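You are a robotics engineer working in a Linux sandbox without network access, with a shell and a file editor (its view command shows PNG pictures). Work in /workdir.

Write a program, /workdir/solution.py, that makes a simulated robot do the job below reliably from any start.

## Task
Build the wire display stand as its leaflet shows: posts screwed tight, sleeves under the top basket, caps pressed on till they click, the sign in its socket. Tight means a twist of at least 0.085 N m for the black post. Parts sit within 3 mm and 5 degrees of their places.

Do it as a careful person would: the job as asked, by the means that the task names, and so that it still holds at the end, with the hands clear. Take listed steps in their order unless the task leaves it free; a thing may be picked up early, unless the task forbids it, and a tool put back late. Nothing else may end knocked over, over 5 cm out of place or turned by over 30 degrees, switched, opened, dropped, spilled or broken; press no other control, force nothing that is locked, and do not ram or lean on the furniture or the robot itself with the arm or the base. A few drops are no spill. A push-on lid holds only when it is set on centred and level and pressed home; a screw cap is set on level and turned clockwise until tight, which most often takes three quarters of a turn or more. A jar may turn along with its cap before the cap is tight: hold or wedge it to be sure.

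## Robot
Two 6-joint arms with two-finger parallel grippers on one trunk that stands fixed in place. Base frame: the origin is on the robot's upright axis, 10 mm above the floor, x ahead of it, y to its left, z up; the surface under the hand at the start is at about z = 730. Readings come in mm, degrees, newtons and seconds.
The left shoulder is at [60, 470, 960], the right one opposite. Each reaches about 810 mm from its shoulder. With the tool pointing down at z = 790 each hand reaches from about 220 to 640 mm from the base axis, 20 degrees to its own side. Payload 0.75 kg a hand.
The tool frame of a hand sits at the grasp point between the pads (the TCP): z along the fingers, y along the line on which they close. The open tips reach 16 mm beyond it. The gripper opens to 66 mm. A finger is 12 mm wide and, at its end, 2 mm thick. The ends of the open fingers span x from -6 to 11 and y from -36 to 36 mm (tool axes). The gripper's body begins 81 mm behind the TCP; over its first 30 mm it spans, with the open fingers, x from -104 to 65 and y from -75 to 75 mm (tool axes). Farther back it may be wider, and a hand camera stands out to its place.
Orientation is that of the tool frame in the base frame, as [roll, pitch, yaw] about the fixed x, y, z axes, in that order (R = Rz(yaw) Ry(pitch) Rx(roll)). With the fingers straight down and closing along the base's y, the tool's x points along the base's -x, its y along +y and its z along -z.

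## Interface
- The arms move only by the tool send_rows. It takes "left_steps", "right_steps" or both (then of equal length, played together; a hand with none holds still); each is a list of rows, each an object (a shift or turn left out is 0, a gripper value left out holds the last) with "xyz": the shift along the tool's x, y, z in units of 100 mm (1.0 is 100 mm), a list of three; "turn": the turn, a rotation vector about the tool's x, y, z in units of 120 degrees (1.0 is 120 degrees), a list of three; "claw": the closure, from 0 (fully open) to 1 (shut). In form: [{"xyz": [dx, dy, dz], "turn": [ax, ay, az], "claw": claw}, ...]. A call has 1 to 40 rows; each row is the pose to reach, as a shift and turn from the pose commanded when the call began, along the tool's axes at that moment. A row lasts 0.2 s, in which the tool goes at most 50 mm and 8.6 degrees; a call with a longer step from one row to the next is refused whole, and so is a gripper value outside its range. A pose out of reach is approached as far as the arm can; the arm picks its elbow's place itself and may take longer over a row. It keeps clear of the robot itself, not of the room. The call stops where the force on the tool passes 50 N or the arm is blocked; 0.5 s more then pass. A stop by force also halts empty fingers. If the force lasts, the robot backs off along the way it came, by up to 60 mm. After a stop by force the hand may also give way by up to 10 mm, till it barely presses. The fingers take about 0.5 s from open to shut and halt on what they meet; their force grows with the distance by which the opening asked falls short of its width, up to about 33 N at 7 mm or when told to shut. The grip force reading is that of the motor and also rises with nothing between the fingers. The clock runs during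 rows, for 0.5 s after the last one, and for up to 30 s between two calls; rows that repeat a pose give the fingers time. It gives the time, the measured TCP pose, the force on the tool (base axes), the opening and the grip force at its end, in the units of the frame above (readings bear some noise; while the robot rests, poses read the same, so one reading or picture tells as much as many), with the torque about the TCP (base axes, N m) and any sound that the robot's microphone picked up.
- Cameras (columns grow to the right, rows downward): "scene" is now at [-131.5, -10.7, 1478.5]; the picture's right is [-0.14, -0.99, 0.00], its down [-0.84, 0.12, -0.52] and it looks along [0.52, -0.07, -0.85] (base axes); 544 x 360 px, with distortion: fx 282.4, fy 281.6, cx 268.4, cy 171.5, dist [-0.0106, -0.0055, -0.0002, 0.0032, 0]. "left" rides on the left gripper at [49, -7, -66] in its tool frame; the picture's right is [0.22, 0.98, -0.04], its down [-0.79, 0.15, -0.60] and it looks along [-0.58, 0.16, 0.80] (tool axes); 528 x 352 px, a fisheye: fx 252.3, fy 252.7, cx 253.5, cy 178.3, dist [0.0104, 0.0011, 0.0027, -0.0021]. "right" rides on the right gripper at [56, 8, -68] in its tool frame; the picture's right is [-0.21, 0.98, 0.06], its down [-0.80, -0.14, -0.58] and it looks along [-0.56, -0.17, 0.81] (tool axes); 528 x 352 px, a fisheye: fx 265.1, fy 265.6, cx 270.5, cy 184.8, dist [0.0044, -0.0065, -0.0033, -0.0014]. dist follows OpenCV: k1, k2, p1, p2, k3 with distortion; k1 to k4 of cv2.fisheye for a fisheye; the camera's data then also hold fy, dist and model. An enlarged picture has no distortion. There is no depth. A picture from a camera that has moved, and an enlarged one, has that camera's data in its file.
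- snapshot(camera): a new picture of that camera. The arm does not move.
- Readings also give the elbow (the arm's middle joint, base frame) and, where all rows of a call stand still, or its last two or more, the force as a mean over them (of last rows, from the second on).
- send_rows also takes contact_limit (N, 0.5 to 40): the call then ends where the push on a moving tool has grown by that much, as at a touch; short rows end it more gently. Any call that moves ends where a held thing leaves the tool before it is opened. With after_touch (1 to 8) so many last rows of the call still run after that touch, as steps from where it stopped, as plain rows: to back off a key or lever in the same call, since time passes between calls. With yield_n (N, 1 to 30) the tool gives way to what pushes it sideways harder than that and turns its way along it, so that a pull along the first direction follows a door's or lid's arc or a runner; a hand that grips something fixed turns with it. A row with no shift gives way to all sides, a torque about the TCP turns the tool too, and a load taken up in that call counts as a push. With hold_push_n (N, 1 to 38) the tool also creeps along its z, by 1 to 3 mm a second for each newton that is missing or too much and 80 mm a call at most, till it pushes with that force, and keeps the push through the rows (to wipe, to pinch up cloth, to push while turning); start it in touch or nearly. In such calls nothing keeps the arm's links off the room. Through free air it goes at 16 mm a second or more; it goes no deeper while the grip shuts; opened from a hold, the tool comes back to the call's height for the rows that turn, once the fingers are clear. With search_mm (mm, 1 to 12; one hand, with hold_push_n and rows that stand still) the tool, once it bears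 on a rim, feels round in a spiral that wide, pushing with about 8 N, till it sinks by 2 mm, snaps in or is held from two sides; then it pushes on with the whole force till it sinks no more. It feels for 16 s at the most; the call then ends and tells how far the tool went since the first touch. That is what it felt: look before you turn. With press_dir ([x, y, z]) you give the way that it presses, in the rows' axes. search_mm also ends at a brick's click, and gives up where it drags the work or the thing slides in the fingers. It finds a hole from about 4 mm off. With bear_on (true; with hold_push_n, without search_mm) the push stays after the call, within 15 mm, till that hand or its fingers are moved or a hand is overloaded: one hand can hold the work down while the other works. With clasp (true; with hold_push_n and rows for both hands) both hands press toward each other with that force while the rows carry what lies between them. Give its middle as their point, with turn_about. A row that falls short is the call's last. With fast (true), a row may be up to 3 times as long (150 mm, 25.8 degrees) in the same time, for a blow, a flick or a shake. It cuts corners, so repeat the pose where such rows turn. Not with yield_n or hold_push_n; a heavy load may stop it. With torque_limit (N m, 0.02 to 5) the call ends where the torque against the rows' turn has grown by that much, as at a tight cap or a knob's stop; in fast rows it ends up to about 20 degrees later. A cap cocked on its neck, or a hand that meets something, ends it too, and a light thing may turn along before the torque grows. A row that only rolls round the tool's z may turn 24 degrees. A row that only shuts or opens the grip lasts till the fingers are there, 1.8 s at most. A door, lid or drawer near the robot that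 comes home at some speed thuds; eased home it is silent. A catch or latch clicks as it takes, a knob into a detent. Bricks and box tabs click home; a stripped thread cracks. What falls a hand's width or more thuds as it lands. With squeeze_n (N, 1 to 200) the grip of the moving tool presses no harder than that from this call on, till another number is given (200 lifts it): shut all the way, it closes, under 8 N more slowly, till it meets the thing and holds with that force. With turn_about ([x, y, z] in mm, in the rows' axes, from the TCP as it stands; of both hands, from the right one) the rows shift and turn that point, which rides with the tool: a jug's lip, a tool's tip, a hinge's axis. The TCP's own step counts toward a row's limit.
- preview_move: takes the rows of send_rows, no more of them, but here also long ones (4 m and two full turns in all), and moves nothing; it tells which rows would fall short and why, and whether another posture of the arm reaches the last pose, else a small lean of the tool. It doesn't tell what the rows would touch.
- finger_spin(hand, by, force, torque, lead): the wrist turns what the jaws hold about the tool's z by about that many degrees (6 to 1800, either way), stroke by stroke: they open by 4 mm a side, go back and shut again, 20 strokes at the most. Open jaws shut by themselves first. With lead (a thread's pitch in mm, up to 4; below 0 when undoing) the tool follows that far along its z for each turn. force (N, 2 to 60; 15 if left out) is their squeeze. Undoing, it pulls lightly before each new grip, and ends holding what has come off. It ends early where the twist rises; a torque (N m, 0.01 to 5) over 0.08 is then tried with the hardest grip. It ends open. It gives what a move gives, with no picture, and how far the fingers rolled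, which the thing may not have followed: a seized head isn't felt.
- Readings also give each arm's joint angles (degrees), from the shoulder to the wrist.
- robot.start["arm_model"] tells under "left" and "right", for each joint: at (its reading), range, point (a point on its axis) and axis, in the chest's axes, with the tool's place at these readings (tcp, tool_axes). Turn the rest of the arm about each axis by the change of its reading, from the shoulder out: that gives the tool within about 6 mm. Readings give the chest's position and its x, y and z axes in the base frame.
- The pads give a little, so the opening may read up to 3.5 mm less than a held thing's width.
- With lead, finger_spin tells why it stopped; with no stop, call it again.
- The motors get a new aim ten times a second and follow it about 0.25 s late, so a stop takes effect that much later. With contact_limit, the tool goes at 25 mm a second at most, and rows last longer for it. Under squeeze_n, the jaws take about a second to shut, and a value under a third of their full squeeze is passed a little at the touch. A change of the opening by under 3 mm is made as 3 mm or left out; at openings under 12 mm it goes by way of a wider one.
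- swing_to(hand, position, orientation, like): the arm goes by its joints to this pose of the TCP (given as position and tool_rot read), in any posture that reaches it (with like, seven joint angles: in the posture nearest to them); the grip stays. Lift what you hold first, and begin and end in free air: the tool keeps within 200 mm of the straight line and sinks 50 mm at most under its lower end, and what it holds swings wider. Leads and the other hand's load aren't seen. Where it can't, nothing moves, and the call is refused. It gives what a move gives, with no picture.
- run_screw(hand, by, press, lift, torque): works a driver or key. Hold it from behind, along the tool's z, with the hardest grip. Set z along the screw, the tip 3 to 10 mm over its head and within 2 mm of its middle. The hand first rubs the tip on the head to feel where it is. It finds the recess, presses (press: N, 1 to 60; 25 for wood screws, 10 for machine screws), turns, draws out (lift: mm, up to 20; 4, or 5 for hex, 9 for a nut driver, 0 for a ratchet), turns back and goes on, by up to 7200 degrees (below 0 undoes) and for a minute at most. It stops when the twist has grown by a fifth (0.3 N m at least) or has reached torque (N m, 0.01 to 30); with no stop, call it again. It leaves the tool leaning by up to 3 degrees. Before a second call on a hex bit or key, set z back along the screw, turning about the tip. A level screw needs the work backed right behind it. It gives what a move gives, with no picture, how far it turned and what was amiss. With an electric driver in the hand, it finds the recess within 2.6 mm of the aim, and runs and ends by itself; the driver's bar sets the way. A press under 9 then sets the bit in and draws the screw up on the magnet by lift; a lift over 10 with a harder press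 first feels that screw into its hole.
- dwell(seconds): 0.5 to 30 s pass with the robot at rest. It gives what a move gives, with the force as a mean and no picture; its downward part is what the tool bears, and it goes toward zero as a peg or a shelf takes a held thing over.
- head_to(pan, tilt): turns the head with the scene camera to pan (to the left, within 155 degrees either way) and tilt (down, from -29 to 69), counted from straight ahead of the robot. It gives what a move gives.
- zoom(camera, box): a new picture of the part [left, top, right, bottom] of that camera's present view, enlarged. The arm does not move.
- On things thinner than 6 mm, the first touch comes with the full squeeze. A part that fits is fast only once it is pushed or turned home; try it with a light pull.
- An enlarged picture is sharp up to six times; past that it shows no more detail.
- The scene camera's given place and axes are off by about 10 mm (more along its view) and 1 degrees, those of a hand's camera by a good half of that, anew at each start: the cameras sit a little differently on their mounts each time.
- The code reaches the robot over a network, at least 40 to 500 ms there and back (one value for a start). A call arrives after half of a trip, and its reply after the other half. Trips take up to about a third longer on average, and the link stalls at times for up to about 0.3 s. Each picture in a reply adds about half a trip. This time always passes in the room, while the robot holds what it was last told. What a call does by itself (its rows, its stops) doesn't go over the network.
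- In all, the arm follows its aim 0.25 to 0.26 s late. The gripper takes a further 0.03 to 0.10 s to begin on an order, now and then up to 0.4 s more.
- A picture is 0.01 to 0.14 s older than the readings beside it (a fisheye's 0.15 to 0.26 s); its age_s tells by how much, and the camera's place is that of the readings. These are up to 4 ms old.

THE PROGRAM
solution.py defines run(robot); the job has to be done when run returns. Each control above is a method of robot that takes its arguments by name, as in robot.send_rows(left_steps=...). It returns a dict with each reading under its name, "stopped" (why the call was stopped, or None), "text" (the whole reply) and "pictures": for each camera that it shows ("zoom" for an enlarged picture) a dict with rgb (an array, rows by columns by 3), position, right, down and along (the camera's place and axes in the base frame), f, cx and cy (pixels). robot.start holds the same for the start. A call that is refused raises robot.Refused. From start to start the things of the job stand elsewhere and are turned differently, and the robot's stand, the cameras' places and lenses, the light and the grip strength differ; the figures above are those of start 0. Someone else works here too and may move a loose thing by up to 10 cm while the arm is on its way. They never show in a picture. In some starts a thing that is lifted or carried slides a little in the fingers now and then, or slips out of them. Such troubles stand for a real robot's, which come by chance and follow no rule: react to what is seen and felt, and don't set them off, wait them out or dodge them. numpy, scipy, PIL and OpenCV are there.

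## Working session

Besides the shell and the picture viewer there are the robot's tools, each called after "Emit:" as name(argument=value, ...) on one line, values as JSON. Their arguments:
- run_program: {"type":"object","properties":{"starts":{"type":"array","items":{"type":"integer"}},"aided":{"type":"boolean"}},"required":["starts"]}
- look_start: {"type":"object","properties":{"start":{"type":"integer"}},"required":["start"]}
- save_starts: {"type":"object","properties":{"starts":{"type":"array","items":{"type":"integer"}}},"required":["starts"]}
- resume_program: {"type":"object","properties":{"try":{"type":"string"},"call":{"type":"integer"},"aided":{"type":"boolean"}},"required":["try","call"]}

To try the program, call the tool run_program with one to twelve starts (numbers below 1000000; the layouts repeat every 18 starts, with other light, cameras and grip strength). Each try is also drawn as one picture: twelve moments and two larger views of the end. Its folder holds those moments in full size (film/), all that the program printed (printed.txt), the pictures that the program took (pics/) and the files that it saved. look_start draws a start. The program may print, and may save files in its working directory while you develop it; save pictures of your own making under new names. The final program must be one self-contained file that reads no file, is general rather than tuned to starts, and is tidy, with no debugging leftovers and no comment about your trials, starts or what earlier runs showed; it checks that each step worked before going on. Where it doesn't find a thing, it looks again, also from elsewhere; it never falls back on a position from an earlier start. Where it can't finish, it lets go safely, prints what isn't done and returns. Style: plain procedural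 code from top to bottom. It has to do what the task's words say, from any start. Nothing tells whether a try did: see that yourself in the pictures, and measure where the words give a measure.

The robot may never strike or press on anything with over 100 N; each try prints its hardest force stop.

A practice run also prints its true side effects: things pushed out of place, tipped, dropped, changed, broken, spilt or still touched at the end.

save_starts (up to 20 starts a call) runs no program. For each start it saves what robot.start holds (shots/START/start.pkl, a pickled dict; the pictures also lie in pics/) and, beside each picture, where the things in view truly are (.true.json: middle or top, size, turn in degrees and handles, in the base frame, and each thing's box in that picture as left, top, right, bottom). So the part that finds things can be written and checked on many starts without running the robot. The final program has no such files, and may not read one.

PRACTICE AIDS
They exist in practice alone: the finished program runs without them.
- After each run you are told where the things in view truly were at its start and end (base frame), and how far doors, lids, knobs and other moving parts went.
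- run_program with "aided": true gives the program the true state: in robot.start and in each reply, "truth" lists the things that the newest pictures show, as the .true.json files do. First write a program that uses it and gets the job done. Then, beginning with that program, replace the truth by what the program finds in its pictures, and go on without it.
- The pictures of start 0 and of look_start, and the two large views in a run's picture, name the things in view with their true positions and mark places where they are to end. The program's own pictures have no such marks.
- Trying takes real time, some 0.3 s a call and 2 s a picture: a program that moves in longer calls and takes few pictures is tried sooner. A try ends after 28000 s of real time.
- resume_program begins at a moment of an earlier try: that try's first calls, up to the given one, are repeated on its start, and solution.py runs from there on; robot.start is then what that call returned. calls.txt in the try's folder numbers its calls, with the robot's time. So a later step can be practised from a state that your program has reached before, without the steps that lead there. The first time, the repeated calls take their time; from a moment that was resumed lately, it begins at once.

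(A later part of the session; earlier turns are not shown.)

```bash
cd /workdir && cat src/vis.py
```

```text
# ---------------------------------------------------------------- pictures

# Cross sections of a finger: z, least and most x, inner and outer y from the pad.
FINGER_SECTIONS = np.array([[16.5, -3.5, 8.5, 0, 2.5], [-5, -10, 14, 0, 11], [-55, -26, 27, 4, 31], [-75, -28, 29, 4, 37]])


def middle_pixel(pic):
    return np.array([pic["cx"], pic["cy"]]) - (0.75 if pic.get("model") == "fisheye" else 0.5)


def project(pic, points):
    """Pixels of points given in the camera's frame."""
    x, y, z = points[..., 0], points[..., 1], points[..., 2]
    if pic.get("model") == "fisheye":
        off = np.maximum(np.hypot(x, y), 1e-9)
        angle = np.minimum(np.arctan2(off, z), 1.45)
        gain = angle * np.polyval(np.append(pic["dist"][::-1], 1.0), angle ** 2) / off
    else:
        gain = 1.0 / np.maximum(z, 0.15 * np.hypot(x, y) + 1e-9)
    return np.stack([pic["f"] * gain * x, pic.get("fy", pic["f"]) * gain * y], -1) + middle_pixel(pic)


def rays(pic, pixels):
    """Unit directions, in the camera's frame, through these pixels."""
    pixels = np.asarray(pixels, float) - middle_pixel(pic)
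    x, y = pixels[..., 0] / pic["f"], pixels[..., 1] / pic.get("fy", pic["f"])
    if pic.get("model") != "fisheye":
        return unit(np.stack([x, y, np.ones_like(x)], -1))
    angle = bent = np.maximum(np.hypot(x, y), 1e-9)
    for _ in range(6):
        angle = bent / np.polyval(np.append(pic["dist"][::-1], 1.0), np.minimum(angle, 1.45) ** 2)
    return np.stack([np.sin(angle) * x / bent, np.sin(angle) * y / bent, np.cos(angle)], -1)


def pixels_of(pic, points):
    return project(pic, apply(inverse(pic["pose"]), points))


def points_at_height(pic, pixels, height):
    ways = rays(pic, pixels) @ pic["pose"][:3, :3].T
    return pic["pose"][:3, 3] + ways * (height - pic["pose"][2, 3]) / np.minimum(ways[..., 2:], -1e-3)


def sample(image, pixels, outside=None):
    """The image's values at these pixels; beyond its border, the given value or else the nearest one."""
    flat = np.asarray(pixels, np.float32).reshape(-1, 2)
    padded = np.zeros((-(-max(len(flat), 1) // 1000) * 1000, 2), np.float32)
    padded[:len(flat)] = flat
    out = cv2.remap(image, padded.reshape(-1, 1000, 2), None, cv2.INTER_LINEAR, borderValue=outside or 0,
                    borderMode=cv2.BORDER_REPLICATE if outside is None else cv2.BORDER_CONSTANT)
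    return out.reshape((-1,) + image.shape[2:])[:len(flat)].reshape(np.shape(pixels)[:-1] + image.shape[2:])


def disc(radius):
    return cv2.getStructuringElement(cv2.MORPH_ELLIPSE, (2 * int(radius) + 1,) * 2)


def hidden_pixels(pic, mount):
    """Mask of the hand's own fingers and of the fisheye's dark corners."""
    mask = np.zeros(pic["rgb"].shape[:2], np.uint8)
    if pic.get("model") == "fisheye":
        mask = cv2.circle(mask + 255, (int(pic["cx"]), int(pic["cy"])), 262, 0, -1)
    for side in (1, -1):
        for first, last in zip(FINGER_SECTIONS, FINGER_SECTIONS[1:]):
            points = [[x, side * (pic["width"] / 2 + y), z] for z, least, most, *ys in np.linspace(first, last, 6)
                      for x in np.linspace(least, most, 4) for y in ys]
            pixels = np.round(project(pic, apply(inverse(mount), points))).astype(np.int32)
            cv2.fillConvexPoly(mask, cv2.convexHull(pixels), 255)
    return cv2.dilate(mask, disc(1 + pic["f"] / 150))


def locate_camera(job, pic):
    arm = job[pic["hand"]]
    pic["tool"] = forward(pic["hand"], pic["q"] + joint_errors(arm["errors"], pic["gravity"], pic["way"]))
    pic["pose"] = pic["tool"] @ arm["mount"]
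    pic["hidden"] = hidden_pixels(pic, arm["mount"])
    for ball in placed_balls(inverse(pic["pose"]), pic["other arm"]):
        if ball[2] > 1.5 * ball[3]:
            pixels = project(pic, ball[:3] + 1.15 * ball[3] * unit(grid(*[(-1, 0, 1)] * 3)))
            cv2.fillConvexPoly(pic["hidden"], cv2.convexHull(np.round(pixels).astype(np.int32)), 255)
    return pic


def take_picture(job, hand, points=None, least=45):
    """A picture from a hand's camera: the whole view, or enlarged round the given points."""
    arm = job[hand]
    rest(job)
    if points is None:
        pic = job["robot"].snapshot(camera=hand)["pictures"][hand]
    else:
        size = np.array(arm["lens"]["rgb"].shape[1::-1])
        pixels = project(arm["lens"], apply(inverse(true_tool(job, hand) @ arm["mount"]), np.reshape(points, (-1, 3))))
        pixels = np.clip(pixels, 0, size)
        half = np.clip(np.ptp(pixels, axis=0).max() / 2 + 12, least, 140)
        middle = np.clip((pixels.min(0) + pixels.max(0)) / 2, half + np.array([30, 0]), size - half - [30, 0])
        pic = job["robot"].zoom(camera=hand, box=[int(v) for v in (*(middle - half), *(middle + half))])["pictures"]["zoom"]
    pic["n"] = job["robot"].n  #dev
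    other = OTHER[hand]
    pic["other arm"] = arm_balls(other, true_joints(job, other), hand_balls(job, other, job[other]["width"]))
    return locate_camera(job, dict(pic, hand=hand, **{key: arm[key] for key in ("q", "way", "gravity", "width")}))


def tints(pic):
    """The picture's colours as shares of the blue table's, which takes out exposure and colour cast."""
    if "tints" not in pic:
        colours = cv2.GaussianBlur(pic["rgb"].astype(np.float32), (0, 0), 0.6) + 2
        some = colours[::4, ::4][pic["hidden"][::4, ::4] == 0]
        blue = some[(some[:, 2] > 1.14 * some[:, 0]) & (some[:, 2] > 0.9 * some[:, 1]) & (some[:, 2] > 62)]
        if len(blue) < 0.03 * len(some):
            blue = np.percentile(some, 85, axis=0, keepdims=True) * [0.45, 0.6, 0.8]
        pic["tints"] = colours / np.percentile(blue, 60, axis=0).astype(np.float32)
    return pic["tints"]


# ---------------------------------------------------------------- fitting shapes made of round rods to pictures

def moved(frame, rods):
    return np.hstack([apply(frame, rods[:, :3]), apply(frame, rods[:, 3:6]), rods[:, 6:]])


def circle_axes(rods):
    axis = unit(rods[:, 3:6] - rods[:, :3])
    across = unit(np.cross(axis, rods[:, :3] + [1e-4, 2e-4, 0.0]))
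    return axis, across, np.cross(axis, across)


def silhouette(pic, shape, frame, fine=1):
    """Mask of the pixels that a shape covers at this pose in the camera's frame."""
    mask = np.zeros(np.array(pic["rgb"].shape[:2]) * fine, np.uint8)
    rods = moved(frame, shape[0])
    pieces = [apply(frame, np.linspace(line[:-1], line[1:], 5).reshape(-1, 3)) for line, _ in shape[1]]
    _, across, toward = circle_axes(rods)
    turn = np.linspace(0, 2 * np.pi, 28, endpoint=False)[:, None]
    for one, ring in zip(rods, across[:, None] * np.cos(turn) + toward[:, None] * np.sin(turn)):
        t = np.linspace(0, 1, 2 + int(length(one[3:6] - one[:3]) / 30))[:, None, None]
        points = one[:3] + t * (one[3:6] - one[:3]) + ring * (one[6] + t * (one[7] - one[6]))
        pieces += list(np.hstack([points[:-1], points[1:]]))
    for points in pieces:
        if points[:, 2].min() > 5:
            pixels = np.round(((project(pic, points) + 0.5) * fine - 0.5) * 8).astype(np.int32)
            cv2.fillConvexPoly(mask, cv2.convexHull(pixels), 255, shift=3)
    return mask


def outline(pic, rods):
    """Points, tangents and outward normals along the contours of rods, as the camera sees them."""
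    axis, across, toward = circle_axes(rods)
    span = length(rods[:, 3:6] - rods[:, :3])
    spacing = 2.5 * length(rods[:, :3] + rods[:, 3:6]) / pic["f"]
    slope = (rods[:, 7] - rods[:, 6]) / span
    level = -np.sum(rods[:, :3] * axis, axis=1)
    lean = (rods[:, 6] + slope * level) / np.maximum(-np.sum(rods[:, :3] * toward, axis=1), 1e-6)
    pieces = []
    counts = np.clip(np.round(span / spacing), 0, 70).astype(int)
    i = np.repeat(np.arange(len(rods)), counts)
    t = np.concatenate([(np.arange(n) + 0.5) / max(n, 1) for n in counts])[:, None]
    s = np.clip(lean[i], -1, 1)[:, None]
    for side in (1.0, -1.0):
        out = side * across[i] * np.sqrt(1 - s ** 2) + toward[i] * s
        points = rods[i, :3] + t * span[i, None] * axis[i] + out * (rods[i, 6:7] + t * (rods[i, 7:8] - rods[i, 6:7]))
        pieces.append((points, unit(axis[i] + out * slope[i, None]), out, np.abs(lean[i]) < 1))
    counts = np.where(rods[:, 6] > 3.0, np.clip(2 * np.pi * rods[:, 6] / spacing, 16, 120), 0).astype(int)
    i = np.repeat(np.arange(len(rods)), counts)
    turn = np.concatenate([2 * np.pi * (np.arange(n) + 0.5) / max(n, 1) for n in counts])[:, None]
    out = across[i] * np.cos(turn) + toward[i] * np.sin(turn)
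    for end, sign in ((0, -1.0), (1, 1.0)):
        points = rods[i, 3 * end:3 * end + 3] + out * rods[i, 6 + end, None]
        face_seen, wall_seen = sign * (level[i] - end * span[i]) > 0, np.sin(turn[:, 0]) > lean[i]
        pieces.append((points, np.cross(axis[i], out), out + sign * axis[i], face_seen != wall_seen))
    points, tangents, outward, real = (np.concatenate(piece) for piece in zip(*pieces))
    normals = unit(np.cross(points, tangents))
    normals *= np.sign(np.sum(normals * outward, axis=1))[:, None]
    return points[real], tangents[real], normals[real]


def contour_pixels(pic, points, tangents, normals):
    """Pixels of contour points, the outward direction there, and the pixels to a millimetre."""
    pixels = project(pic, points)
    along = unit(project(pic, points + 0.1 * tangents) - pixels)
    out = np.stack([-along[:, 1], along[:, 0]], -1)
    gain = np.sum(out * (project(pic, points + 0.1 * normals) - pixels), axis=1) * 10
    return pixels, out * np.sign(gain)[:, None], np.abs(gain)


def visible_outline(pic, shape, frame, hidden):
    """The points of a shape's contour and of its faces' edges that are in view, with tangents and normals."""
    pieces = [np.zeros((3, 0, 3))]
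    if len(shape[0]):
        contour = np.array(outline(pic, moved(frame, shape[0])))
        pixels, out, _ = contour_pixels(pic, *contour)
        own = silhouette(pic, shape, frame, 2)
        pieces.append(contour[:, np.all([sample(own, (pixels + gap * out) * 2 + 0.5) < 100 for gap in (1.5, 3.0)], axis=0)])
    for line, facing in shape[1]:
        line = apply(frame, line)
        for first, last in zip(line, line[1:]):
            if unit(first) @ frame[:3, :3] @ facing < -0.12:
                count = 1 + int(length(project(pic, last) - project(pic, first)) / 5)
                points = first + (last - first) * (np.arange(count)[:, None] + 0.5) / count
                tangents = np.tile(unit(last - first), (count, 1))
                pieces.append(np.array([points, tangents, unit(np.cross(points, tangents))]))
    contour = np.concatenate(pieces, axis=1)
    pixels, out, _ = contour_pixels(pic, *contour)
    keep = (contour[0, :, 2] > 15) & np.all((pixels > 4) & (pixels < np.array(hidden.shape[::-1]) - 5), axis=1)
    return contour[:, keep & (sample(hidden, pixels + 2 * out) < 100) & (sample(hidden, pixels - out) < 100)]


def find_edges(pic, image, points, tangents, normals, reach, contrast=0.03):
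    """For each contour point, the plane through the camera and the nearest edge, and that edge's strength.

    In an image with one channel an edge is a rise outward; with more channels it is any change.
    """
    pixels, out, gain = contour_pixels(pic, points, tangents, normals)
    steps = np.arange(-np.ceil(reach) - 1.5, np.ceil(reach) + 1.6, 0.5)
    profile = sample(image, pixels[:, None] + steps[:, None] * out[:, None])
    rise = (profile[:, 4:] + profile[:, 3:-1] - profile[:, 1:-3] - profile[:, :-4]) / 3
    rise = length(rise) if rise.ndim == 3 else rise
    before, here, after = rise[:, :-2], rise[:, 1:-1], rise[:, 2:]
    peak = (here >= before) & (here > after) & (here > contrast)
    best = np.argmax(peak * np.sqrt(np.abs(here)) * np.exp(-0.5 * (steps[3:-3] / (0.8 * reach)) ** 2), axis=1)
    row = np.arange(len(points))
    a, b, c = before[row, best], here[row, best], after[row, best]
    offset = steps[3:-3][best] + 0.25 * np.clip((a - c) / np.minimum(a - 2 * b + c, -1e-9), -1, 1)
    planes = unit(np.cross(rays(pic, pixels + offset[:, None] * out), tangents))
    planes *= (np.sign(np.sum(planes * normals, axis=1)) * gain)[:, None]
    return planes, peak[row, best] * np.clip(b / (3 * contrast), 0, 1)


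def fit_shape(pic, image, shape, frame, doubt, reaches, hidden=None, start=None):
    """Move a shape from its expected pose (frame, in the camera's) till its contours lie on the image's edges.

    doubt is the covariance of that pose: turns, then shifts, in the shape's own axes. Returns the pose
    found, what the picture alone tells of it (an inverse covariance), and how many points found their edge.
    """
    expected, frame = frame, frame if start is None else start
    trust = np.linalg.inv(doubt)
    blur = max(0.5, pic["f"] / length(frame[:3, 3]) * 0.12)
    for turn, reach in enumerate(reaches):
        if turn in (0, len(reaches) - 2):
            points, tangents, normals = visible_outline(pic, shape, frame, pic["hidden"] if hidden is None else hidden)
            if len(points) < 10:
                return {"pose": expected, "told": np.zeros((6, 6)), "share": 0.0, "count": 0}
            local = apply(inverse(frame), points), tangents @ frame[:3, :3], normals @ frame[:3, :3]
        planes, found = find_edges(pic, image, apply(frame, local[0]), local[1] @ frame[:3, :3].T,
                                   local[2] @ frame[:3, :3].T, max(reach, 3 * blur))
        swell = 0.0
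        for spread in np.maximum(reach * np.array([0.7, 0.4, 0.25]), blur):
            error = np.sum(planes * apply(frame, local[0]), axis=1) + swell
            weight = found / (1 + (error / spread) ** 2) ** 2 / (1 + 4 * spread ** 2)
            turned = planes @ frame[:3, :3]
            slopes = np.hstack([np.radians(np.cross(local[0], turned)), turned, np.ones((len(error), 1))])
            told, pull = slopes.T @ (slopes * weight[:, None]), slopes.T @ (weight * error)
            told[6, 6] += 2.0 / blur ** 2
            change = inverse(expected) @ frame
            pull += np.append(trust @ np.append(vector_of(change[:3, :3]), change[:3, 3]), 2.0 / blur ** 2 * swell)
            step = -np.linalg.solve(told + np.pad(trust, (0, 1)), pull)
            frame = frame @ pose(rot_of(step[:3]), step[3:6])
            swell += step[6]
    good = found * (np.abs(np.sum(planes * apply(frame, local[0]), axis=1) + swell) < 1.6 * blur)
    pic.setdefault("dbg", []).append((project(pic, apply(frame, local[0])), good > 0, swell))  #dev
    pic["close"] = np.mean(found * np.exp(-((np.sum(planes * apply(frame, local[0]), axis=1) + swell) / 0.9) ** 2))  #dev
    return {"pose": frame, "told": told[:6, :6] - np.outer(told[:6, 6], told[6, :6]) / told[6, 6],
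            "share": good.mean(), "count": good.sum()}


def motion_in(frame):
    """The matrix that carries a small turn and shift over into the axes of the given frame."""
    back = frame[:3, :3].T
    return np.block([[back, np.zeros((3, 3))], [back @ np.radians(np.cross(np.eye(3), frame[:3, 3])).T, back]])


def doubt_of(degrees, millimetres, frame=np.eye(4)):
    """Covariance of a thing's pose from turns and shifts of the axes in which it has the given frame."""
    return motion_in(frame) * np.append(np.broadcast_to(degrees, 3), np.broadcast_to(millimetres, 3)) ** 2.0 @ motion_in(frame).T


def search_shape(pic, image, shape, frame, doubt, hidden):
    """Among poses that the doubt allows, the one whose contours lie best on edges."""
    chance = np.random.default_rng(3)
    points, _, normals = visible_outline(pic, shape, frame, np.zeros_like(hidden))
    if len(points) < 10:
        return frame
    some = chance.permutation(len(points))[:160]
    gain = pic["f"] / np.median(length(points))
    points, normals = apply(inverse(frame), points[some]), normals[some] @ frame[:3, :3]
    slopes = np.hstack([np.radians(np.cross(points, normals)), normals])
    spread = np.sqrt(np.mean(np.sum(slopes @ doubt * slopes, axis=1)))
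    root, best = np.linalg.cholesky(doubt), np.zeros((20, 6))
    for width in 1.2 * 0.5 ** np.arange(max(1, np.log2(spread / 0.12))):
        gap = np.clip(0.35 * width * spread, 1.5 / gain, 2.5 + 1.5 / gain)
        smooth = cv2.GaussianBlur(image, (0, 0), 0.6 * gap * gain)
        draws = np.vstack([best, np.repeat(best, 30, axis=0) + width * chance.normal(size=(600, 6))])
        frames = frame @ pose(rot_of((draws @ root.T)[:, :3]), (draws @ root.T)[:, 3:])
        outer, inner = (project(pic, apply(frames, points + side * gap * normals)) for side in (1, -1))
        rise = sample(smooth, outer) - sample(smooth, inner)
        strength = np.tanh((length(rise) if rise.ndim == 3 else 2 * rise) / 0.6)
        scores = np.where(sample(hidden, inner, 255) < 100, strength, 0.2).mean(-1) - 0.004 * np.sum(draws ** 2, axis=1)
        best = draws[np.argsort(-scores)[:20]]
    return frames[np.argmax(scores)]


def covered_by(job, pic, things):
    """Mask of the pixels that the hand's fingers or these things take up."""
    mask = np.zeros_like(pic["hidden"])
    for thing in things:
        mask |= silhouette(pic, shape_of(job, thing["kind"]), inverse(pic["pose"]) @ thing["pose"])
    return pic["hidden"] | cv2.dilate(mask, disc(2 + pic["f"] / 250))


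def measure(job, pic, thing, doubt):
    """Fit a thing to a picture near where it is thought to be, leaving out what stands in front of it.

    The base is fitted together with the black parts that are fast on it.
    """
    def distance(one):
        return length(outer_points(job, one).mean(0) - pic["pose"][:3, 3]) - 100 * (one["state"] == "held")

    rods, lines = shape_of(job, thing["kind"])
    joined = [part for part in things_of(job, "post", "basket") if part["state"] == "fitted" and thing is job["base"]]
    for part in joined:
        rods = np.vstack([rods, moved(inverse(thing["pose"]) @ part["pose"], rods_of(job, part["kind"]))])
    in_front = [other for other in things_of(job, *WANTED) if not any(other is one for one in joined + [thing])
                and other["state"] != "lost" and distance(other) < distance(thing) + 150 * (thing["kind"] not in WANTED)]
    hidden = covered_by(job, pic, in_front)
    image = tints(pic) if thing["kind"] in ("sleeve", "cap", "sign") else tints(pic).max(-1)
    frame = inverse(pic["pose"]) @ thing["pose"]
    start = search_shape(pic, image, (rods, lines), frame, doubt, hidden)
    fit = fit_shape(pic, image, (rods, lines), frame, doubt, (6, 4, 2.5, 1.5, 1.5), hidden, start)
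    return dict(fit, pose=pic["pose"] @ fit["pose"])
```

```bash
cd /workdir && cat src/calib.py src/survey.py; cat tools_log.py sheet.py tmp/off.py tmp/ed.py
```

```text
# ---------------------------------------------------------------- looking

CLEAR_SIGHT = unit([-0.37, 0.0, 0.93])      # from the camera, in the tool's axes: past the fingertips
PARKED = np.array([30.0, -30.0, 130.0, 0.0, 55.0, 0.0])


def park(job, hand):
    """Draw an arm back from the table, rolling the hand if its load needs the room."""
    now = true_joints(job, hand)
    if np.abs(now - PARKED)[:5].max() > 8:
        q = PARKED + np.outer(np.arange(-120, 121, 30), np.eye(6)[5])
        room = np.minimum(free_room(job, hand, q, hand_balls(job, hand), obstacles(job)), 60)
        ahead = arm_balls(hand, q, hand_balls(job, hand))[..., 0].max(-1) * bool(job[hand]["load"])
        travel(job, hand, q[np.argmax(room - np.abs(q[:, 5]) / 10 - ahead / 10)])


def viewpoints(job, hand, target, distances, rolls=(0,), margin=22.0, ignore=()):
    """Joint angles from which a hand's camera has the target in clear sight, and the camera's places there."""
    heading, tilt, roll, distance = grid(np.arange(-60, 61, 15), np.arange(-20, 61, 10), rolls, distances).T
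    rots = tool_rot(bearing(hand, target) + heading, tilt, roll)
    cameras = target - distance[:, None] * (rots @ CLEAR_SIGHT)
    q = joints_for(hand, pose(rots, cameras - rots @ job[hand]["mount"][:3, 3]))
    good = np.abs(q[:, 4]) > 12
    q, cameras = q[good], cameras[good]
    good = free_room(job, hand, q, hand_balls(job, hand), obstacles(job)) > margin
    if job["surveyed"]:
        sight = target + unit(cameras - target)[:, None] * np.arange(30.0, min(distances), 8.0)[:, None]
        seen = good & (ball_gaps(np.insert(sight, 3, 0.0, axis=-1), obstacles(job, ignore)).min(-1) > 8)
        good = seen if seen.any() else good
    return q[good], cameras[good]


def face(job, hand, target, distances=(200, 250, 300, 360, 440), avoid=(), ignore=()):
    """Turn a hand's camera on a point, from steeply above if it can, and from elsewhere than the places to avoid."""
    q, cameras = viewpoints(job, hand, target, distances, (-60, 0, 60), ignore=ignore)
    if not len(q):
        raise Trouble("the %s hand finds no place to look from" % hand)
    cost = length(cameras - target) / 100 - 4 * unit(cameras - target)[:, 2] + length(q - true_joints(job, hand)) / 120
    for place in avoid:
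        cost += 4 * np.exp(-length(unit(cameras - target) - unit(place - target)) ** 2 / 0.15)
    travel(job, hand, q[np.argmin(cost)])
    return cameras[np.argmin(cost)]


def search_shelf(pic, rods, frames, hidden, blurs):
    """Among guessed poses (in the camera's frame) and their offspring, the one that lays the rods best on dark lines."""
    chance = np.random.default_rng(1)
    seen = (hidden == 0).astype(np.float32)
    dark = np.clip(0.9 - tints(pic).max(-1), 0, 1) * seen
    for blur in blurs:
        points = points_along(rods[(rods[:, 6] > 1.5) | (blur < 4)], max(12.0, 2.2 * blur))
        sigma = blur * pic["f"] / np.median(length(frames[:, :3, 3]))
        fine, wide = (cv2.GaussianBlur(dark, (0, 0), s) / (cv2.GaussianBlur(seen, (0, 0), s) + 1e-3) for s in (sigma, 3 * sigma))
        lines = (fine - wide) * seen
        scores = np.concatenate([sample(lines, project(pic, apply(some, points[:, :3])), 0) @ (points[:, 3] * points[:, 4])
                                 for some in np.array_split(frames, 1 + len(frames) // 2000)])
        best = frames[np.argsort(-scores)[:40]]
        parents = np.repeat(best, 30, axis=0)
        noise = chance.normal(size=(len(parents), 7)) * blur
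        frames = np.vstack([best, shift(0.5 * noise[:, :3] + 1.5 * noise[:, 3:4] * unit(parents[:, :3, 3]))
                            @ parents @ pose(rot_of(noise[:, 4:] * [0.3, 0.3, 0.35]))])
    return best[0]


def fit_shelf(job, pic, kind, frame, reaches=(5, 3, 2, 1.5, 1.5), hidden=None):
    return fit_shape(pic, tints(pic).max(-1), shape_of(job, kind), frame, doubt_of(5, 20), reaches, hidden)


def shelves_in(job, pic):
    """Search a whole picture for the two wire shelves and tell the base from the basket."""
    x, y, yaw = grid(np.arange(340, 740, 9), np.arange(-330, 330, 9), np.arange(-180, 0, 7.5)).T
    guesses = inverse(pic["pose"]) @ pose(rot_z(yaw), np.stack([x, y, np.full_like(x, job["table"] + 9)], -1))
    hidden, found = cv2.dilate(pic["hidden"], disc(10)), []
    for _ in range(2):
        frame = search_shelf(pic, rods_of(job, "basket"), guesses, hidden, (7, 6, 5, 4, 3, 2.5, 2, 1.5))
        found.append({"basket": fit_shelf(job, pic, "basket", frame),
                      "base": fit_shelf(job, pic, "base", frame @ shift(-UP * SHELF_HEIGHT * job["scale"]))})
        corners = project(pic, apply(frame, np.vstack([CORNERS * 1.1, CORNERS * 1.1 + 24 * UP])))
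        cv2.fillConvexPoly(hidden, cv2.convexHull(corners.astype(np.int32)), 255)
    pairs = [{"base": first["base"], "basket": second["basket"]} for first, second in (found, found[::-1])]
    return max(pairs, key=lambda pair: pair["base"]["share"] + pair["basket"]["share"])


# ---------------------------------------------------------------- finding out how arms and cameras truly stand
#
# The unknowns are, for each arm, 18 joint errors and its camera's turn and shift; then the kit's scale,
# the table's height, and x, y and yaw of the base and of the basket.

ARM_DOUBT = np.array([1.5, 1.5, 1.5, 3, 3, 3, 0.001, 0.1, 0.1, 0.3, 0.3, 0.3] + [0.08] * 6 + [0.6] * 3 + [5.0] * 3)
FIRST_DOUBT = np.concatenate([ARM_DOUBT, ARM_DOUBT, [0.03, 12.0], np.full(6, 200.0)])
FIRST_UNKNOWN = {"left": 0, "right": 24, "scale": 48, "table": 49, "base": 50, "basket": 53}


def use_unknowns(job, unknowns):
    job.update(unknowns=unknowns, scale=unknowns[FIRST_UNKNOWN["scale"]], table=unknowns[FIRST_UNKNOWN["table"]])
    for hand in HANDS:
        own = unknowns[FIRST_UNKNOWN[hand]:][:24]
        job[hand].update(errors=own[:18], mount=job[hand]["told_mount"] @ pose(rot_of(own[18:21]), own[21:]))
    for kind in ("base", "basket"):
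        x, y, yaw = unknowns[FIRST_UNKNOWN[kind]:][:3]
        job[kind]["pose"] = pose(rot_z(yaw), [x, y, job["table"]])


def sighting_slopes(job, hand, kind, q, gravity, way):
    """The camera's pose, and how each unknown turns and shifts a shelf's seen pose against its supposed one."""
    tool, points, axes = chain(hand, q + joint_errors(job[hand]["errors"], gravity, way))
    camera, place = tool @ job[hand]["mount"], job[kind]["pose"][:3, 3]
    by_joint = np.hstack([axes, np.radians(np.cross(axes, place - points))]).T
    own_axes = camera[:3, :3]
    slopes = np.zeros((6, len(FIRST_DOUBT)))
    slopes[:, FIRST_UNKNOWN[hand]:][:, :24] = np.hstack([
        by_joint, by_joint * gravity, by_joint * way,
        np.vstack([own_axes, np.radians(np.cross(own_axes.T, place - camera[:3, 3])).T]),
        np.vstack([np.zeros((3, 3)), own_axes])])
    slopes[3:, FIRST_UNKNOWN["scale"]] = (place - camera[:3, 3]) / job["scale"]
    slopes[5, FIRST_UNKNOWN["table"]] = -1.0
    slopes[[3, 4, 2], FIRST_UNKNOWN[kind] + np.arange(3)] = -1.0
    return camera, slopes


def solve_unknowns(job, first_guess, sightings):
    """Fit the unknowns to all sightings of the shelves. Returns their covariance."""
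    for loose in (100.0, 30.0, 10.0, 5.0, 4.0, 4.0):
        normal = np.diag(FIRST_DOUBT ** -2.0)
        pull = normal @ (job["unknowns"] - first_guess)
        for pic, kind, fit, scale in sightings:
            camera, slopes = sighting_slopes(job, pic["hand"], kind, pic["q"], pic["gravity"], pic["way"])
            seen = camera @ pose(fit["pose"][:3, :3], fit["pose"][:3, 3] * job["scale"] / scale)
            error = np.roll(pose_gap(seen, job[kind]["pose"]), 3)
            to_world = np.kron(np.eye(2), seen[:3, :3])
            doubt = 4 * np.linalg.inv(fit["told"] + 1e-4 * np.eye(6)) + doubt_of(0.08, 0.35)
            weight = to_world @ np.linalg.inv(doubt * (9 if pic.get("model") == "fisheye" else 1)) @ to_world.T
            fit["error"] = error  #dev
            weight /= 1 + error @ weight @ error / loose ** 2
            normal += slopes.T @ weight @ slopes
            pull += slopes.T @ weight @ error
        use_unknowns(job, job["unknowns"] - np.linalg.solve(normal, pull))
    return np.linalg.inv(normal)


def find_shelves(job):
    """Look over the table till base and basket are both found. Returns those first sightings."""
    places, lead = [], None
    for hand, y in (("left", 40), ("left", -90), ("left", 160), ("right", 0), ("right", 120), ("right", -140)):
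        park(job, OTHER[hand])
        places.append(face(job, hand, np.array([520.0, lead or y, job["table"]]), (380, 430, 480), places))
        pic = take_picture(job, hand)
        job["views"].append(pic)
        fits = shelves_in(job, pic)
        note(job, "shelves", [(round(fit["share"], 2), int(fit["count"])) for fit in fits.values()])  #dev
        good = [fit for fit in fits.values() if fit["share"] > 0.62 and fit["count"] > 120]
        lead = (pic["pose"] @ good[0]["pose"])[1, 3] if good else None
        if len(good) == 2:
            for kind, fit in fits.items():
                if yaw_of(pic["pose"] @ fit["pose"]) > 0:
                    fit.update(fit_shelf(job, pic, kind, fit["pose"] @ pose(rot_z(180.0))))
                seen = pic["pose"] @ fit["pose"]
                job["unknowns"][FIRST_UNKNOWN[kind]:][:3] = seen[0, 3], seen[1, 3], yaw_of(seen)
            use_unknowns(job, job["unknowns"])
            return [(pic, kind, fit, job["scale"]) for kind, fit in fits.items()]
    raise Trouble("the base and the basket are not to be seen")


def calibrate(job):
    """Look at the shelves from the poses that are least well known, till both arms' errors are found."""
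    sightings = find_shelves(job)
    first_guess = job["unknowns"].copy()
    doubt = solve_unknowns(job, first_guess, sightings)
    chance = np.random.default_rng(2)
    for hand in HANDS:
        park(job, OTHER[hand])
        good_views = 0
        for view in range(20):
            kind = ("basket", "base")[view % 2]
            options = viewpoints(job, hand, job[kind]["pose"][:3, 3], (250, 290, 340, 390), np.arange(-120, 121, 40),
                                 45.0 if good_views < 4 else 22.0)[0]
            options = chance.permutation(options[np.abs(options[:, 3]) < 70])[:40]
            if not len(options):
                continue
            slopes = np.array([sighting_slopes(job, hand, kind, q, gravity_torques(hand, q), np.sign(q - job[hand]["q"]))[1]
                               for q in options]) / np.array([0.15] * 3 + [0.5] * 3)[:, None]
            gains = np.linalg.slogdet(np.eye(6) + slopes @ doubt @ np.swapaxes(slopes, 1, 2))[1]
            travel(job, hand, options[np.argmax(gains)])
            job["views"].append(take_picture(job, hand))
            pic = take_picture(job, hand, outer_points(job, job[kind]), 135 if good_views < 3 else 100)
            before = len(sightings)
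            for shelf in ("base", "basket"):
                slopes = sighting_slopes(job, hand, shelf, pic["q"], pic["gravity"], pic["way"])[1]
                spread = 2 * slopes @ doubt @ slopes.T + doubt_of(0.3, 1.5)
                noise = chance.multivariate_normal(np.zeros(6), spread, 3000)
                frame = job[shelf]["pose"]
                guesses = inverse(pic["pose"]) @ pose(rot_of(noise[:, :3]) @ frame[:3, :3], frame[:3, 3] + noise[:, 3:])
                blurs = (6, 5, 4, 3, 2, 1.5) if np.trace(spread[3:, 3:]) > 50 else (2.5, 1.5)
                fit = fit_shelf(job, pic, shelf, search_shelf(pic, rods_of(job, shelf), guesses, pic["hidden"], blurs))
                if fit["share"] > 0.7 and fit["count"] > 250:
                    sightings.append((pic, shelf, fit, job["scale"]))
            doubt = solve_unknowns(job, first_guess, sightings)
            good_views += len(sightings) > before
            if good_views == 10:
                break
        errors = np.array([fit["error"] for pic, _, fit, _ in sightings if pic["hand"] == hand and not pic.get("model")])  #dev
        note(job, "cal", hand, view + 1, len(errors), np.sqrt(np.mean(errors ** 2, 0)), job[hand]["errors"][:6])  #dev
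        if good_views < 6:
            raise Trouble("the %s camera does not see the shelves well enough" % hand)


# ---------------------------------------------------------------- finding the parts

CELL = 3.0
PLAN = np.stack(np.meshgrid(np.arange(240, 870, CELL), np.arange(-620, 620, CELL), indexing="ij"), -1)
BLUE, GREY, RED, DARK = range(4)
BOARD_TOP = 4.0
HOLDER_TOP = 33.0


def colour_masks(pic):
    if "masks" not in pic:
        red, green, blue = np.moveaxis(np.log(tints(pic)), -1, 0)
        pic["masks"] = np.uint8(255) * np.stack([(np.abs(red - blue) < 0.13) & (np.abs(green) < 0.5),
                                 (red - blue > 0.16) & (red - blue < 0.58) & (green > -0.45),
                                 (red - 1.5 * green + 0.5 * blue > 0.4) & (red > -0.3), green < -0.8], -1)
    return pic["masks"]


def plan_view(job, views, height, in_front=(), aslant=False):
    """For each cell of the plan at this height, the share of the views that show each colour there."""
    points = np.insert(PLAN, 2, job["table"] + height, axis=-1).astype(np.float32)
    total, weights = 0.0, 0.0
    for pic in views:
        pixels, sight = pixels_of(pic, points), pic["pose"][:3, 3] - points
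        past_side_table = apply(inverse(job["corner"]), points + sight * (160 - height) / sight[..., 2:])[..., 1] > -20
        weight = (sample(covered_by(job, pic, in_front), pixels, 255) == 0) * past_side_table * (300 / length(sight)) ** 2
        weight *= 2 * unit(sight)[..., 0] ** 2 if aslant else 1
        total, weights = total + sample(colour_masks(pic), pixels) * weight[..., None], weights + weight
    return (total / 255 / (weights[..., None] + 0.2)).astype(np.float32)


def on_plan(layer, points):
    return sample(layer.astype(np.float32), (points[..., 1::-1] - PLAN[0, 0, ::-1]) / CELL, 0)


def blurred(layer, radius):
    kernel = disc(radius / CELL).astype(np.float32)
    return cv2.filter2D(layer.astype(np.float32), -1, kernel / kernel.sum())


def patches(mask):
    labels, count = ndimage.label(mask)
    return sorted((labels == label + 1 for label in range(count)), key=np.sum, reverse=True)


def peaks(score, least, apart):
    """The places where a score is highest, best first."""
    found, score = [], score * (PLAN[..., 0] < 790)
    while score.max() > least and len(found) < 8:
        gaps = length(PLAN - PLAN[np.unravel_index(score.argmax(), score.shape)])
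        weight = np.maximum(score - 0.7 * score.max(), 0) * (gaps < 10)
        found.append(np.tensordot(weight, PLAN, 2) / weight.sum())
        PEAKS.append(round(float(score.max()), 2))  #dev
        score = score * (gaps > apart)
    return found
PEAKS = []  #dev


def map_table(job, views):
    """Find the blue top, and its corner at the front on the right."""
    blue = ndimage.binary_opening(plan_view(job, views, 0)[..., BLUE] > 0.4)
    cells = PLAN[blue & patches(ndimage.binary_dilation(blue, iterations=2))[0]]
    hull = cv2.convexHull(cells.astype(np.float32))[:, 0]
    turns = rot_z(np.arange(-10, 10.1, 0.25))[:, :2, :2]
    turn = turns[np.argmax(((hull - cells.mean(0)) @ turns).min(1) @ [2, 1])]
    job["corner"] = pose(rot_z(yaw_of(turn)), np.append(turn @ (hull @ turn).min(0), 0))


def inland(job):
    """How far each cell of the plan lies from the table's front and right edges."""
    return ((PLAN - job["corner"][:2, 3]) @ job["corner"][:2, :2]).min(-1)


def find_signs(job, views):
    band = plan_view(job, views, BOARD_TOP + (BAND_FOOT + SIGN_TOP) / 2 * job["scale"], aslant=True)[..., RED]
    large = ndimage.binary_opening(plan_view(job, views, 10)[..., RED] > 0.3, disc(15 / CELL))
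    band *= (inland(job) > -30) & (blurred(large, 60) < 0.01)
    cells, yaws = PLAN[band > 0.15], np.arange(-180, 0, 3.0)
    if not len(cells):
        return []
    frames = pose(rot_z(yaws), np.insert(cells, 2, job["table"] + BOARD_TOP, axis=1)[:, None])
    along, *aside = (on_plan(band, apply(frames, grid(np.linspace(-45, 45, 16), ys, (0,)) * job["scale"])).mean(-1)
                     for ys in ((-1.5, 1.5), (-14, -22), (14, 22)))
    score = along - 1.5 * np.maximum(*aside)
    found = []
    while score.max() > 0.1 and len(found) < 5:
        PEAKS.append(round(float(score.max()), 2))  #dev
        found.append(frames[np.unravel_index(score.argmax(), score.shape)])
        score[length(cells - found[-1][:2, 3]) < 70] = 0
    return found


def find_posts(job, views):
    dark = [plan_view(job, views, BOARD_TOP + height * job["scale"])[..., DARK] for height in (RING_TOP, POST_LENGTH - 5)]
    score = blurred(np.minimum(*dark), 4) - 0.7 * blurred(dark[1], 24) - blurred(plan_view(job, views, HOLDER_TOP)[..., BLUE], 18)
    return [shift([*place, job["table"] + BOARD_TOP]) for place in peaks(score * (inland(job) > 15), 0.25, 35)]


def find_small_parts(job, views, kind):
    colour, height = {"cap": (RED, 10), "sleeve": (GREY, 11)}[kind]
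    layer = plan_view(job, views, height, things_of(job, "sign"))
    blob = blurred(layer[..., colour], 10)
    score = blob - 1.5 * ndimage.grey_opening(blob, footprint=disc(24 / CELL)) - blurred(layer[..., BLUE], 7)
    return [shift([*place, job["table"] + BOARD_TOP / 2]) for place in peaks(score * (inland(job) > -8), 0.3, 24)]


def likeness(job, views, thing):
    """How well a supposed thing's outline shows in the nearest pictures, and where they put it."""
    middle = outer_points(job, thing).mean(0)
    views = sorted(views, key=lambda pic: length(pic["pose"][:3, 3] - middle) + 4.0 * sample(pic["hidden"], pixels_of(pic, middle), 255))
    fits = [measure(job, pic, thing, doubt_of(2, (3, 3, 1.5))) for pic in views[:5]]
    shares = np.array([fit["share"] * (fit["count"] > 8) for fit in fits])
    best = np.argsort(shares)[-3:]
    return shares[best].mean(), pose(thing["pose"][:3, :3], np.median([fits[i]["pose"][:3, 3] for i in best], axis=0))


def find_kind(job, views, kind):
    """Poses of the things of one kind that the views show, the surest first."""
    if kind in ("sleeve", "cap"):
        frames = find_small_parts(job, views, kind)
    else:
        frames = {"sign": find_signs, "post": find_posts}[kind](job, views)
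    checked = [likeness(job, views, {"kind": kind, "pose": frame, "state": "loose"}) for frame in frames]
    note(job, "found", kind, PEAKS, np.array([one[0] for one in checked]))  #dev
    PEAKS.clear()  #dev
    found = []
    for rank in sorted(range(len(frames)), key=lambda rank: 0.03 * rank - checked[rank][0]):
        share, frame = checked[rank]
        if share > 0.3 and all(length(frame[:3, 3] - other[:3, 3]) > 18 for other in found):
            found.append(frame)
    return found


def map_clutter(job, views):
    """Make obstacles of all else on the table: the posts' holder, the board with the sign's blocks, the leaflet."""
    ground = plan_view(job, views, 0)
    taken = (ground[..., BLUE] < 0.08) & (inland(job) > 0)
    job["clutter"] = [box_in(sign["pose"], (0, 0), (32, 11), 0, -4, 17) for sign in things_of(job, "sign")]
    for patch in patches(ndimage.binary_opening(taken, disc(20 / CELL))):
        centre, size, yaw = cv2.minAreaRect(PLAN[patch].astype(np.float32))
        kinds = [thing["kind"] for thing in job["things"] if on_plan(patch, thing["pose"][:3, 3]) > 0.5]
        top = HOLDER_TOP if "post" in kinds else BOARD_TOP if "sign" in kinds else 120 if centre[0] > 720 else 70
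        job["clutter"].append(prism(centre, yaw, np.array(size) / 2 + CELL, 0, 0, job["table"] + top))
        if top == BOARD_TOP:
            job["board"] = pose(rot_z(yaw), [*centre, 0]), np.array(size) / 2 + CELL


def look_over(job, places, cameras):
    """Take a whole picture of each place on the table, with the nearer hand and from a new side."""
    views = []
    for hand in ("right", "left"):
        for place in places:
            if (place[1] > job["middle"]) == (hand == "left"):
                park(job, OTHER[hand])
                cameras.append(face(job, hand, np.append(place, job["table"]), avoid=cameras[len(views)::len(places)]))
                views.append(take_picture(job, hand))
    return views


def survey(job):
    """Find all the parts, and the side of the basket on which its socket sits."""
    job["middle"] = job["base"]["pose"][1, 3]
    views, cameras = [locate_camera(job, pic) for pic in job.pop("views")], []
    map_table(job, views)
    edge = job["corner"][1, 3]
    places = np.vstack([grid((350, 520, 680), (edge + 60, edge + 200)), grid((420, 600), (job["middle"] + 150, job["middle"] + 260))])
    for _ in range(3):
        views += look_over(job, places, cameras)
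        map_table(job, views)
        if read_views(job, views):
            job["surveyed"] = True
            return
    raise Trouble("not all the parts are to be seen")


def read_views(job, views):
    del job["things"][2:]
    for kind, count in WANTED.items():
        for frame in find_kind(job, views, kind)[:count]:
            new_thing(job, kind, frame)
    map_clutter(job, views)
    sides = job["basket"]["pose"] @ pose(rot_z(np.array([0.0, 180.0])))
    dark = blurred(plan_view(job, views, 20)[..., DARK], 4)
    darkness = on_plan(dark, apply(sides, (SOCKET + grid((-8, 0, 8), (2,), (0,))) * job["scale"])).mean(-1)
    note(job, "socket", darkness)  #dev
    job["basket"]["pose"] = sides[np.argmax(darkness)]
    return len(job["things"]) == 2 + sum(WANTED.values())
import pickle,sys,numpy as np
np.set_printoptions(suppress=True,linewidth=200)
run=sys.argv[1]; a=int(sys.argv[2]); b=int(sys.argv[3])
log=pickle.load(open(f'runs/{run}/log.pkl','rb'))
std={'text','t','truth','pictures','chest position','chest axes','head pan, tilt','arm_model','taken'}
for n,name,kw,r in log:
    if a<=n<=b and name not in('zoom','snapshot'):
        hs=[h for h in('left','right') if h+'_steps' in kw or kw.get('hand')==h]
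        o={k:v for k,v in r.items() if k not in std and not k.startswith(('left_','right_')) and 'joints allow' not in k and v is not None}
        print(n,name,{k:(len(v) if k.endswith('steps') else v) for k,v in kw.items() if k not in('position','orientation','like','hand')},'t',r.get('t'),*[f"{h[0]} p{r[h+'_position']} q{np.delete(r[h+'_joint angles'],2).tolist()} F{r[h+'_wrist_force']} M{r[h+'_ft_torque']} w{r[h+'_width']} g{r[h+'_grip_force']}".replace(', ',',') for h in hs if h+'_position' in r],o)
import sys,glob
from devtools import *
from PIL import Image,ImageDraw
run=sys.argv[1]; cols=int(sys.argv[2]); w=int(sys.argv[3]); ids=sys.argv[4:]
log,pics=load(run); ims=[]
if len(ids)==1 and '-' in ids[0]:
    a,b=map(int,ids[0].split('-')); ids=[str(n) for n in pics if isinstance(n,int) and a<=n<=b]
for i in ids:
    im=Image.open(pics[int(i)]['file']).convert('RGB')
    im=im.resize((w,int(im.size[1]*w/im.size[0])),Image.LANCZOS); ImageDraw.Draw(im).text((3,3),i+' '+pics[int(i)]['cam'],fill=(255,255,0)); ims.append(im)
h=max(im.size[1] for im in ims); W=Image.new('RGB',(w*cols,h*((len(ims)+cols-1)//cols)))
for j,im in enumerate(ims): W.paste(im,((j%cols)*w,(j//cols)*h))
W.save('tmp/s.png')
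import os; os.environ['OMP_NUM_THREADS']='1'
import sys,pickle,zlib,glob,time,json
sys.path.insert(0,'/workdir')
import devtools, lib
from lib import *
from PIL import Image
np.set_printoptions(suppress=True,linewidth=200,precision=2,legacy='1.25')
lib.note=lambda job,*a: print(*['%.2f'%w if isinstance(w,(float,np.floating)) else w for w in a]) if job.get('verbose',1) else None
def load_job(run,mark=None,views=True):
    d=glob.glob(f'/workdir/runs/{run}')[0]
    ex=pickle.load(open(d+'/extra.pkl','rb'))
    n,blob=ex['marks'][mark or list(ex['marks'])[-1]]
    job=pickle.loads(zlib.decompress(blob)); job['views']=[]; job['n']=n
    for h in HANDS: job[h]['lens']['rgb']=np.zeros(job[h]['lens']['shape'],np.uint8)
    log,files=devtools.load(run)
    job['log']=log; job['ex']=ex
    def pic(k):
        p=dict(ex['pics'][k]); p.setdefault('other arm',np.zeros((0,4))); p['rgb']=devtools.rgb(files[k]); return locate_camera(job,p)
    job['pic']=pic
    if views: job['views']=[pic(k) for k,p in ex['pics'].items() if p.get('model')=='fisheye' and k<=n]
    return job
def truths(job,upto=None):
    out=[]
    for n,name,kw,r in job['log']:
        if upto and n>upto: break
        for t in r.get('truth') or []:
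            if 'centre' in t and not any(o['name']==t['name'] and np.allclose(o['centre'],t['centre'],atol=3) for o in out): out.append(t)
    return out
def save(ims,cols=3,name='/workdir/tmp/s.png',w=None):
    ims=[np.dstack([i]*3) if i.ndim==2 else i for i in ims]
    ims=[np.clip(i*255,0,255).astype(np.uint8) if i.dtype!=np.uint8 else i for i in ims]
    if w: ims=[cv2.resize(i,(w,int(i.shape[0]*w/i.shape[1])),interpolation=cv2.INTER_AREA) for i in ims]
    h=max(i.shape[0] for i in ims); w=max(i.shape[1] for i in ims)
    W=np.zeros((h*((len(ims)+cols-1)//cols),w*cols,3),np.uint8)
    for j,i in enumerate(ims): W[j//cols*h:,j%cols*w:][:i.shape[0],:i.shape[1]]=i
    Image.fromarray(W).save(name)
def overlay(p,last=None):
    im=p['rgb'].copy()
    for px,good,sw in p.get('dbg',[])[-(last or 99):]:
        for q,g in zip(px,good): cv2.circle(im,(int(q[0]*8),int(q[1]*8)),8,(0,255,0) if g else (255,0,255),-1,shift=3)
    cv2.putText(im,'%d %s'%(p['n'],p['hand'][0]),(4,20),0,0.7,(255,255,0),2)
    return im
NAMES={'base':'stand base','basket':'top basket','sign':'price sign','post':'black post','sleeve':'tapered sleeve','cap':'post cap'}
def check(job,T):
    o={}
    for t in job['things']:
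        c=np.array([u['centre'][:2] for u in T if u['name']==NAMES[t['kind']]]); d=t['pose'][:2,3]-c; o.setdefault(t['kind'],[]).append(d[np.argmin(length(d))])
    return ' '.join('%s%s'%(k,np.round(length(np.array(v))).astype(int)) for k,v in o.items())
def draw_plan(job,k=0.55,extra=()):
    W,H=int(1100*k),int(540*k); im=np.full((H,W,3),255,np.uint8)
    px=lambda p:(int((520-p[1])*k),int((790-p[0])*k))
    for sy in (470,-470): cv2.circle(im,px((60,sy)),int(568*k),(0,200,0),1)
    cv2.polylines(im,[np.array([px(apply(job['corner'],p)) for p in ([600,0,0],[0,0,0],[0,1200,0])])],False,(0,0,255),1)
    def dp(p,col):
        cx,cy,c,s,hx,hy,r,b,t=p
        if hx==0: cv2.circle(im,px((cx,cy)),int(r*k),col,-1)
        else: cv2.polylines(im,[np.array([px((cx+c*hx*a-s*hy*b,cy+s*hx*a+c*hy*b)) for a,b in ((1,1),(1,-1),(-1,-1),(-1,1))])],True,col,1)
    for p in job['clutter']: dp(p,(220,140,0))
    for t in job['things']:
        for p in thing_prisms(job,t['kind'],t['pose']): dp(p,{'cap':(255,0,0),'sleeve':(150,150,150),'sign':(255,0,0),'basket':(200,0,200)}.get(t['kind'],(0,0,0)))
    for kind,fr,col in extra:
        for p in thing_prisms(job,kind,fr): dp(p,col)
    cv2.rectangle(im,(0,0),(W-1,H-1),(0,0,0),1)
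    return im
def sub(f,a,b):
    f='/workdir/src/%s.py'%f; s=open(f).read(); assert s.count(a)==1,(f,s.count(a),a); open(f,'w').write(s.replace(a,b))
def func(f,name,new):
    """replace a top-level function (or delete it if new is empty)"""
    import re
    f='/workdir/src/%s.py'%f; s=open(f).read(); m=re.search(r'^def %s\(.*?(?=^\S|\Z)'%name,s[0:],re.S|re.M)
    a=s.index('def %s('%name); m=re.search(r'^[^\s]',s[a+4:],re.M) ; 
    rest=s[a:].split('\n'); k=1
    while k<len(rest) and (rest[k]=='' or rest[k][0] in ' \t'): k+=1
    tail='\n'.join(rest[k:]); new=new.strip('\n')
    open(f,'w').write((s[:a]+(new+'\n\n\n' if new else '')+tail).rstrip('\n')+'\n')
```

```bash
cd /workdir && cat runs/023_start10/notes.txt | tail -40; python tools_log.py 023_start10 20 60
```

```text
0 MARK place
0 MARK layout
6   fit 6 basket 0.61 565 [-0.19  0.   -0.13] [-0.1   1.1  -1.15]
9   fit 9 basket 0.61 553 [0.02 0.01 0.02] [-0.18  0.46  0.04]
10 close in basket [ 0.19 -1.18  0.25]
11 grip right basket 3.40 [-0.17 -0.   -0.21]
19   fit 19 base 0.55 461 [-0.8   0.11 -0.35] [ 0.28 -0.51  0.99]
22   fit 22 base 0.48 330 [-0.17 -0.02 -0.06] [ 0.53 -0.19  0.16]
24 close in base [ 0.04 -0.09  1.25]
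25 grip left base 3.60 [-0.46 -0.   -1.17]
Traceback (most recent call last):
  File "solution.py", line 2147, in run
    _inner_run(L)
    ~~~~~~~~~~^^^
  File "solution.py", line 2099, in run
    step(job); mark(job, name)
    ~~~~^^^^^
  File "solution.py", line 2018, in bring_base
    relay(job, base, dict(moving, spot=job["work"]))
    ~~~~~^^^^^^^^^^^^^^^^^^^^^^^^^^^^^^^^^^^^^^^^^^^
  File "solution.py", line 1994, in relay
    put(job, pass_on(job, plan), plan["spot"])
    ~~~^^^^^^^^^^^^^^^^^^^^^^^^^^^^^^^^^^^^^^^
  File "solution.py", line 1792, in put
    come_above(job, hand, tool, LIFT[kind])
    ~~~~~~~~~~^^^^^^^^^^^^^^^^^^^^^^^^^^^^^
  File "solution.py", line 1685, in come_above
    travel(job, hand, joints_for(hand, pose_above(job, hand, tool, least)))
    ~~~~~~^^^^^^^^^^^^^^^^^^^^^^^^^^^^^^^^^^^^^^^^^^^^^^^^^^^^^^^^^^^^^^^^^
  File "solution.py", line 368, in travel
    swing(job, hand, q)
    ~~~~~^^^^^^^^^^^^^^
  File "solution.py", line 357, in swing
    raise Trouble("the %s arm was stopped on its way: %s" % (hand, reply["stopped"]))
<run_path>.Trouble: the left arm was stopped on its way: stopped (left hand): the force on the tool passed its limit at 50 N (the readings are from after the stop); the commanded pose is now the measured one

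20 send_rows {'left_steps': 7} t 229.7 l p[595.4,123.4,811.7] q[37.5,58.3,45.5,-17.1,60.0,39.8] F[1.1,-1.5,3.5] M[0.08,0.19,0.1] w20.2 g0.0 {}
21 dwell {'seconds': 0.5} t 230.9 {}
23 send_rows {'left_steps': 1} t 232.1 l p[594.8,122.1,811.6] q[37.6,58.3,45.5,-17.1,59.9,39.8] F[-4.6,2.6,-0.5] M[-0.05,-0.04,0.03] w20.2 g0.1 {}
24 send_rows {'left_steps': 8} t 234.3 l p[596.0,121.0,779.9] q[37.6,61.8,44.5,-17.5,57.7,40.6] F[-9.4,7.2,2.6] M[0.04,0.21,0.06] w20.2 g0.1 {}
25 send_rows {'left_steps': 1, 'squeeze_n': 200} t 235.4 l p[597.3,120.5,780.0] q[37.6,61.9,44.5,-17.5,57.2,40.5] F[1.6,-2.9,3.2] M[0.2,0.45,0.03] w3.6 g33.1 {}
26 send_rows {'left_steps': 12} t 238.5 l p[588.2,128.0,794.3] q[37.6,61.5,41.8,-16.4,64.8,38.3] F[30.6,-24.4,-21.8] M[0.06,-0.36,0.06] w3.6 g33.3 {}
27 swing_to {} t 239.5 l p[583.9,126.7,787.9] q[37.8,61.5,42.8,-16.3,64.2,39.1] F[-7.7,5.2,-2.7] M[-0.06,0.0,0.02] w3.6 g33.1 {'stopped': 'stopped (left hand): the force on the tool passed its limit at 50 N (the readings are from after the stop); the commanded pose is now the measured one', 'stops so far': '1, the hardest at 50 N', 'stopped (left hand)': 'the force on the tool passed its limit at 50 N (the readings are from after the stop); the commanded pose is now the measured one'}
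```

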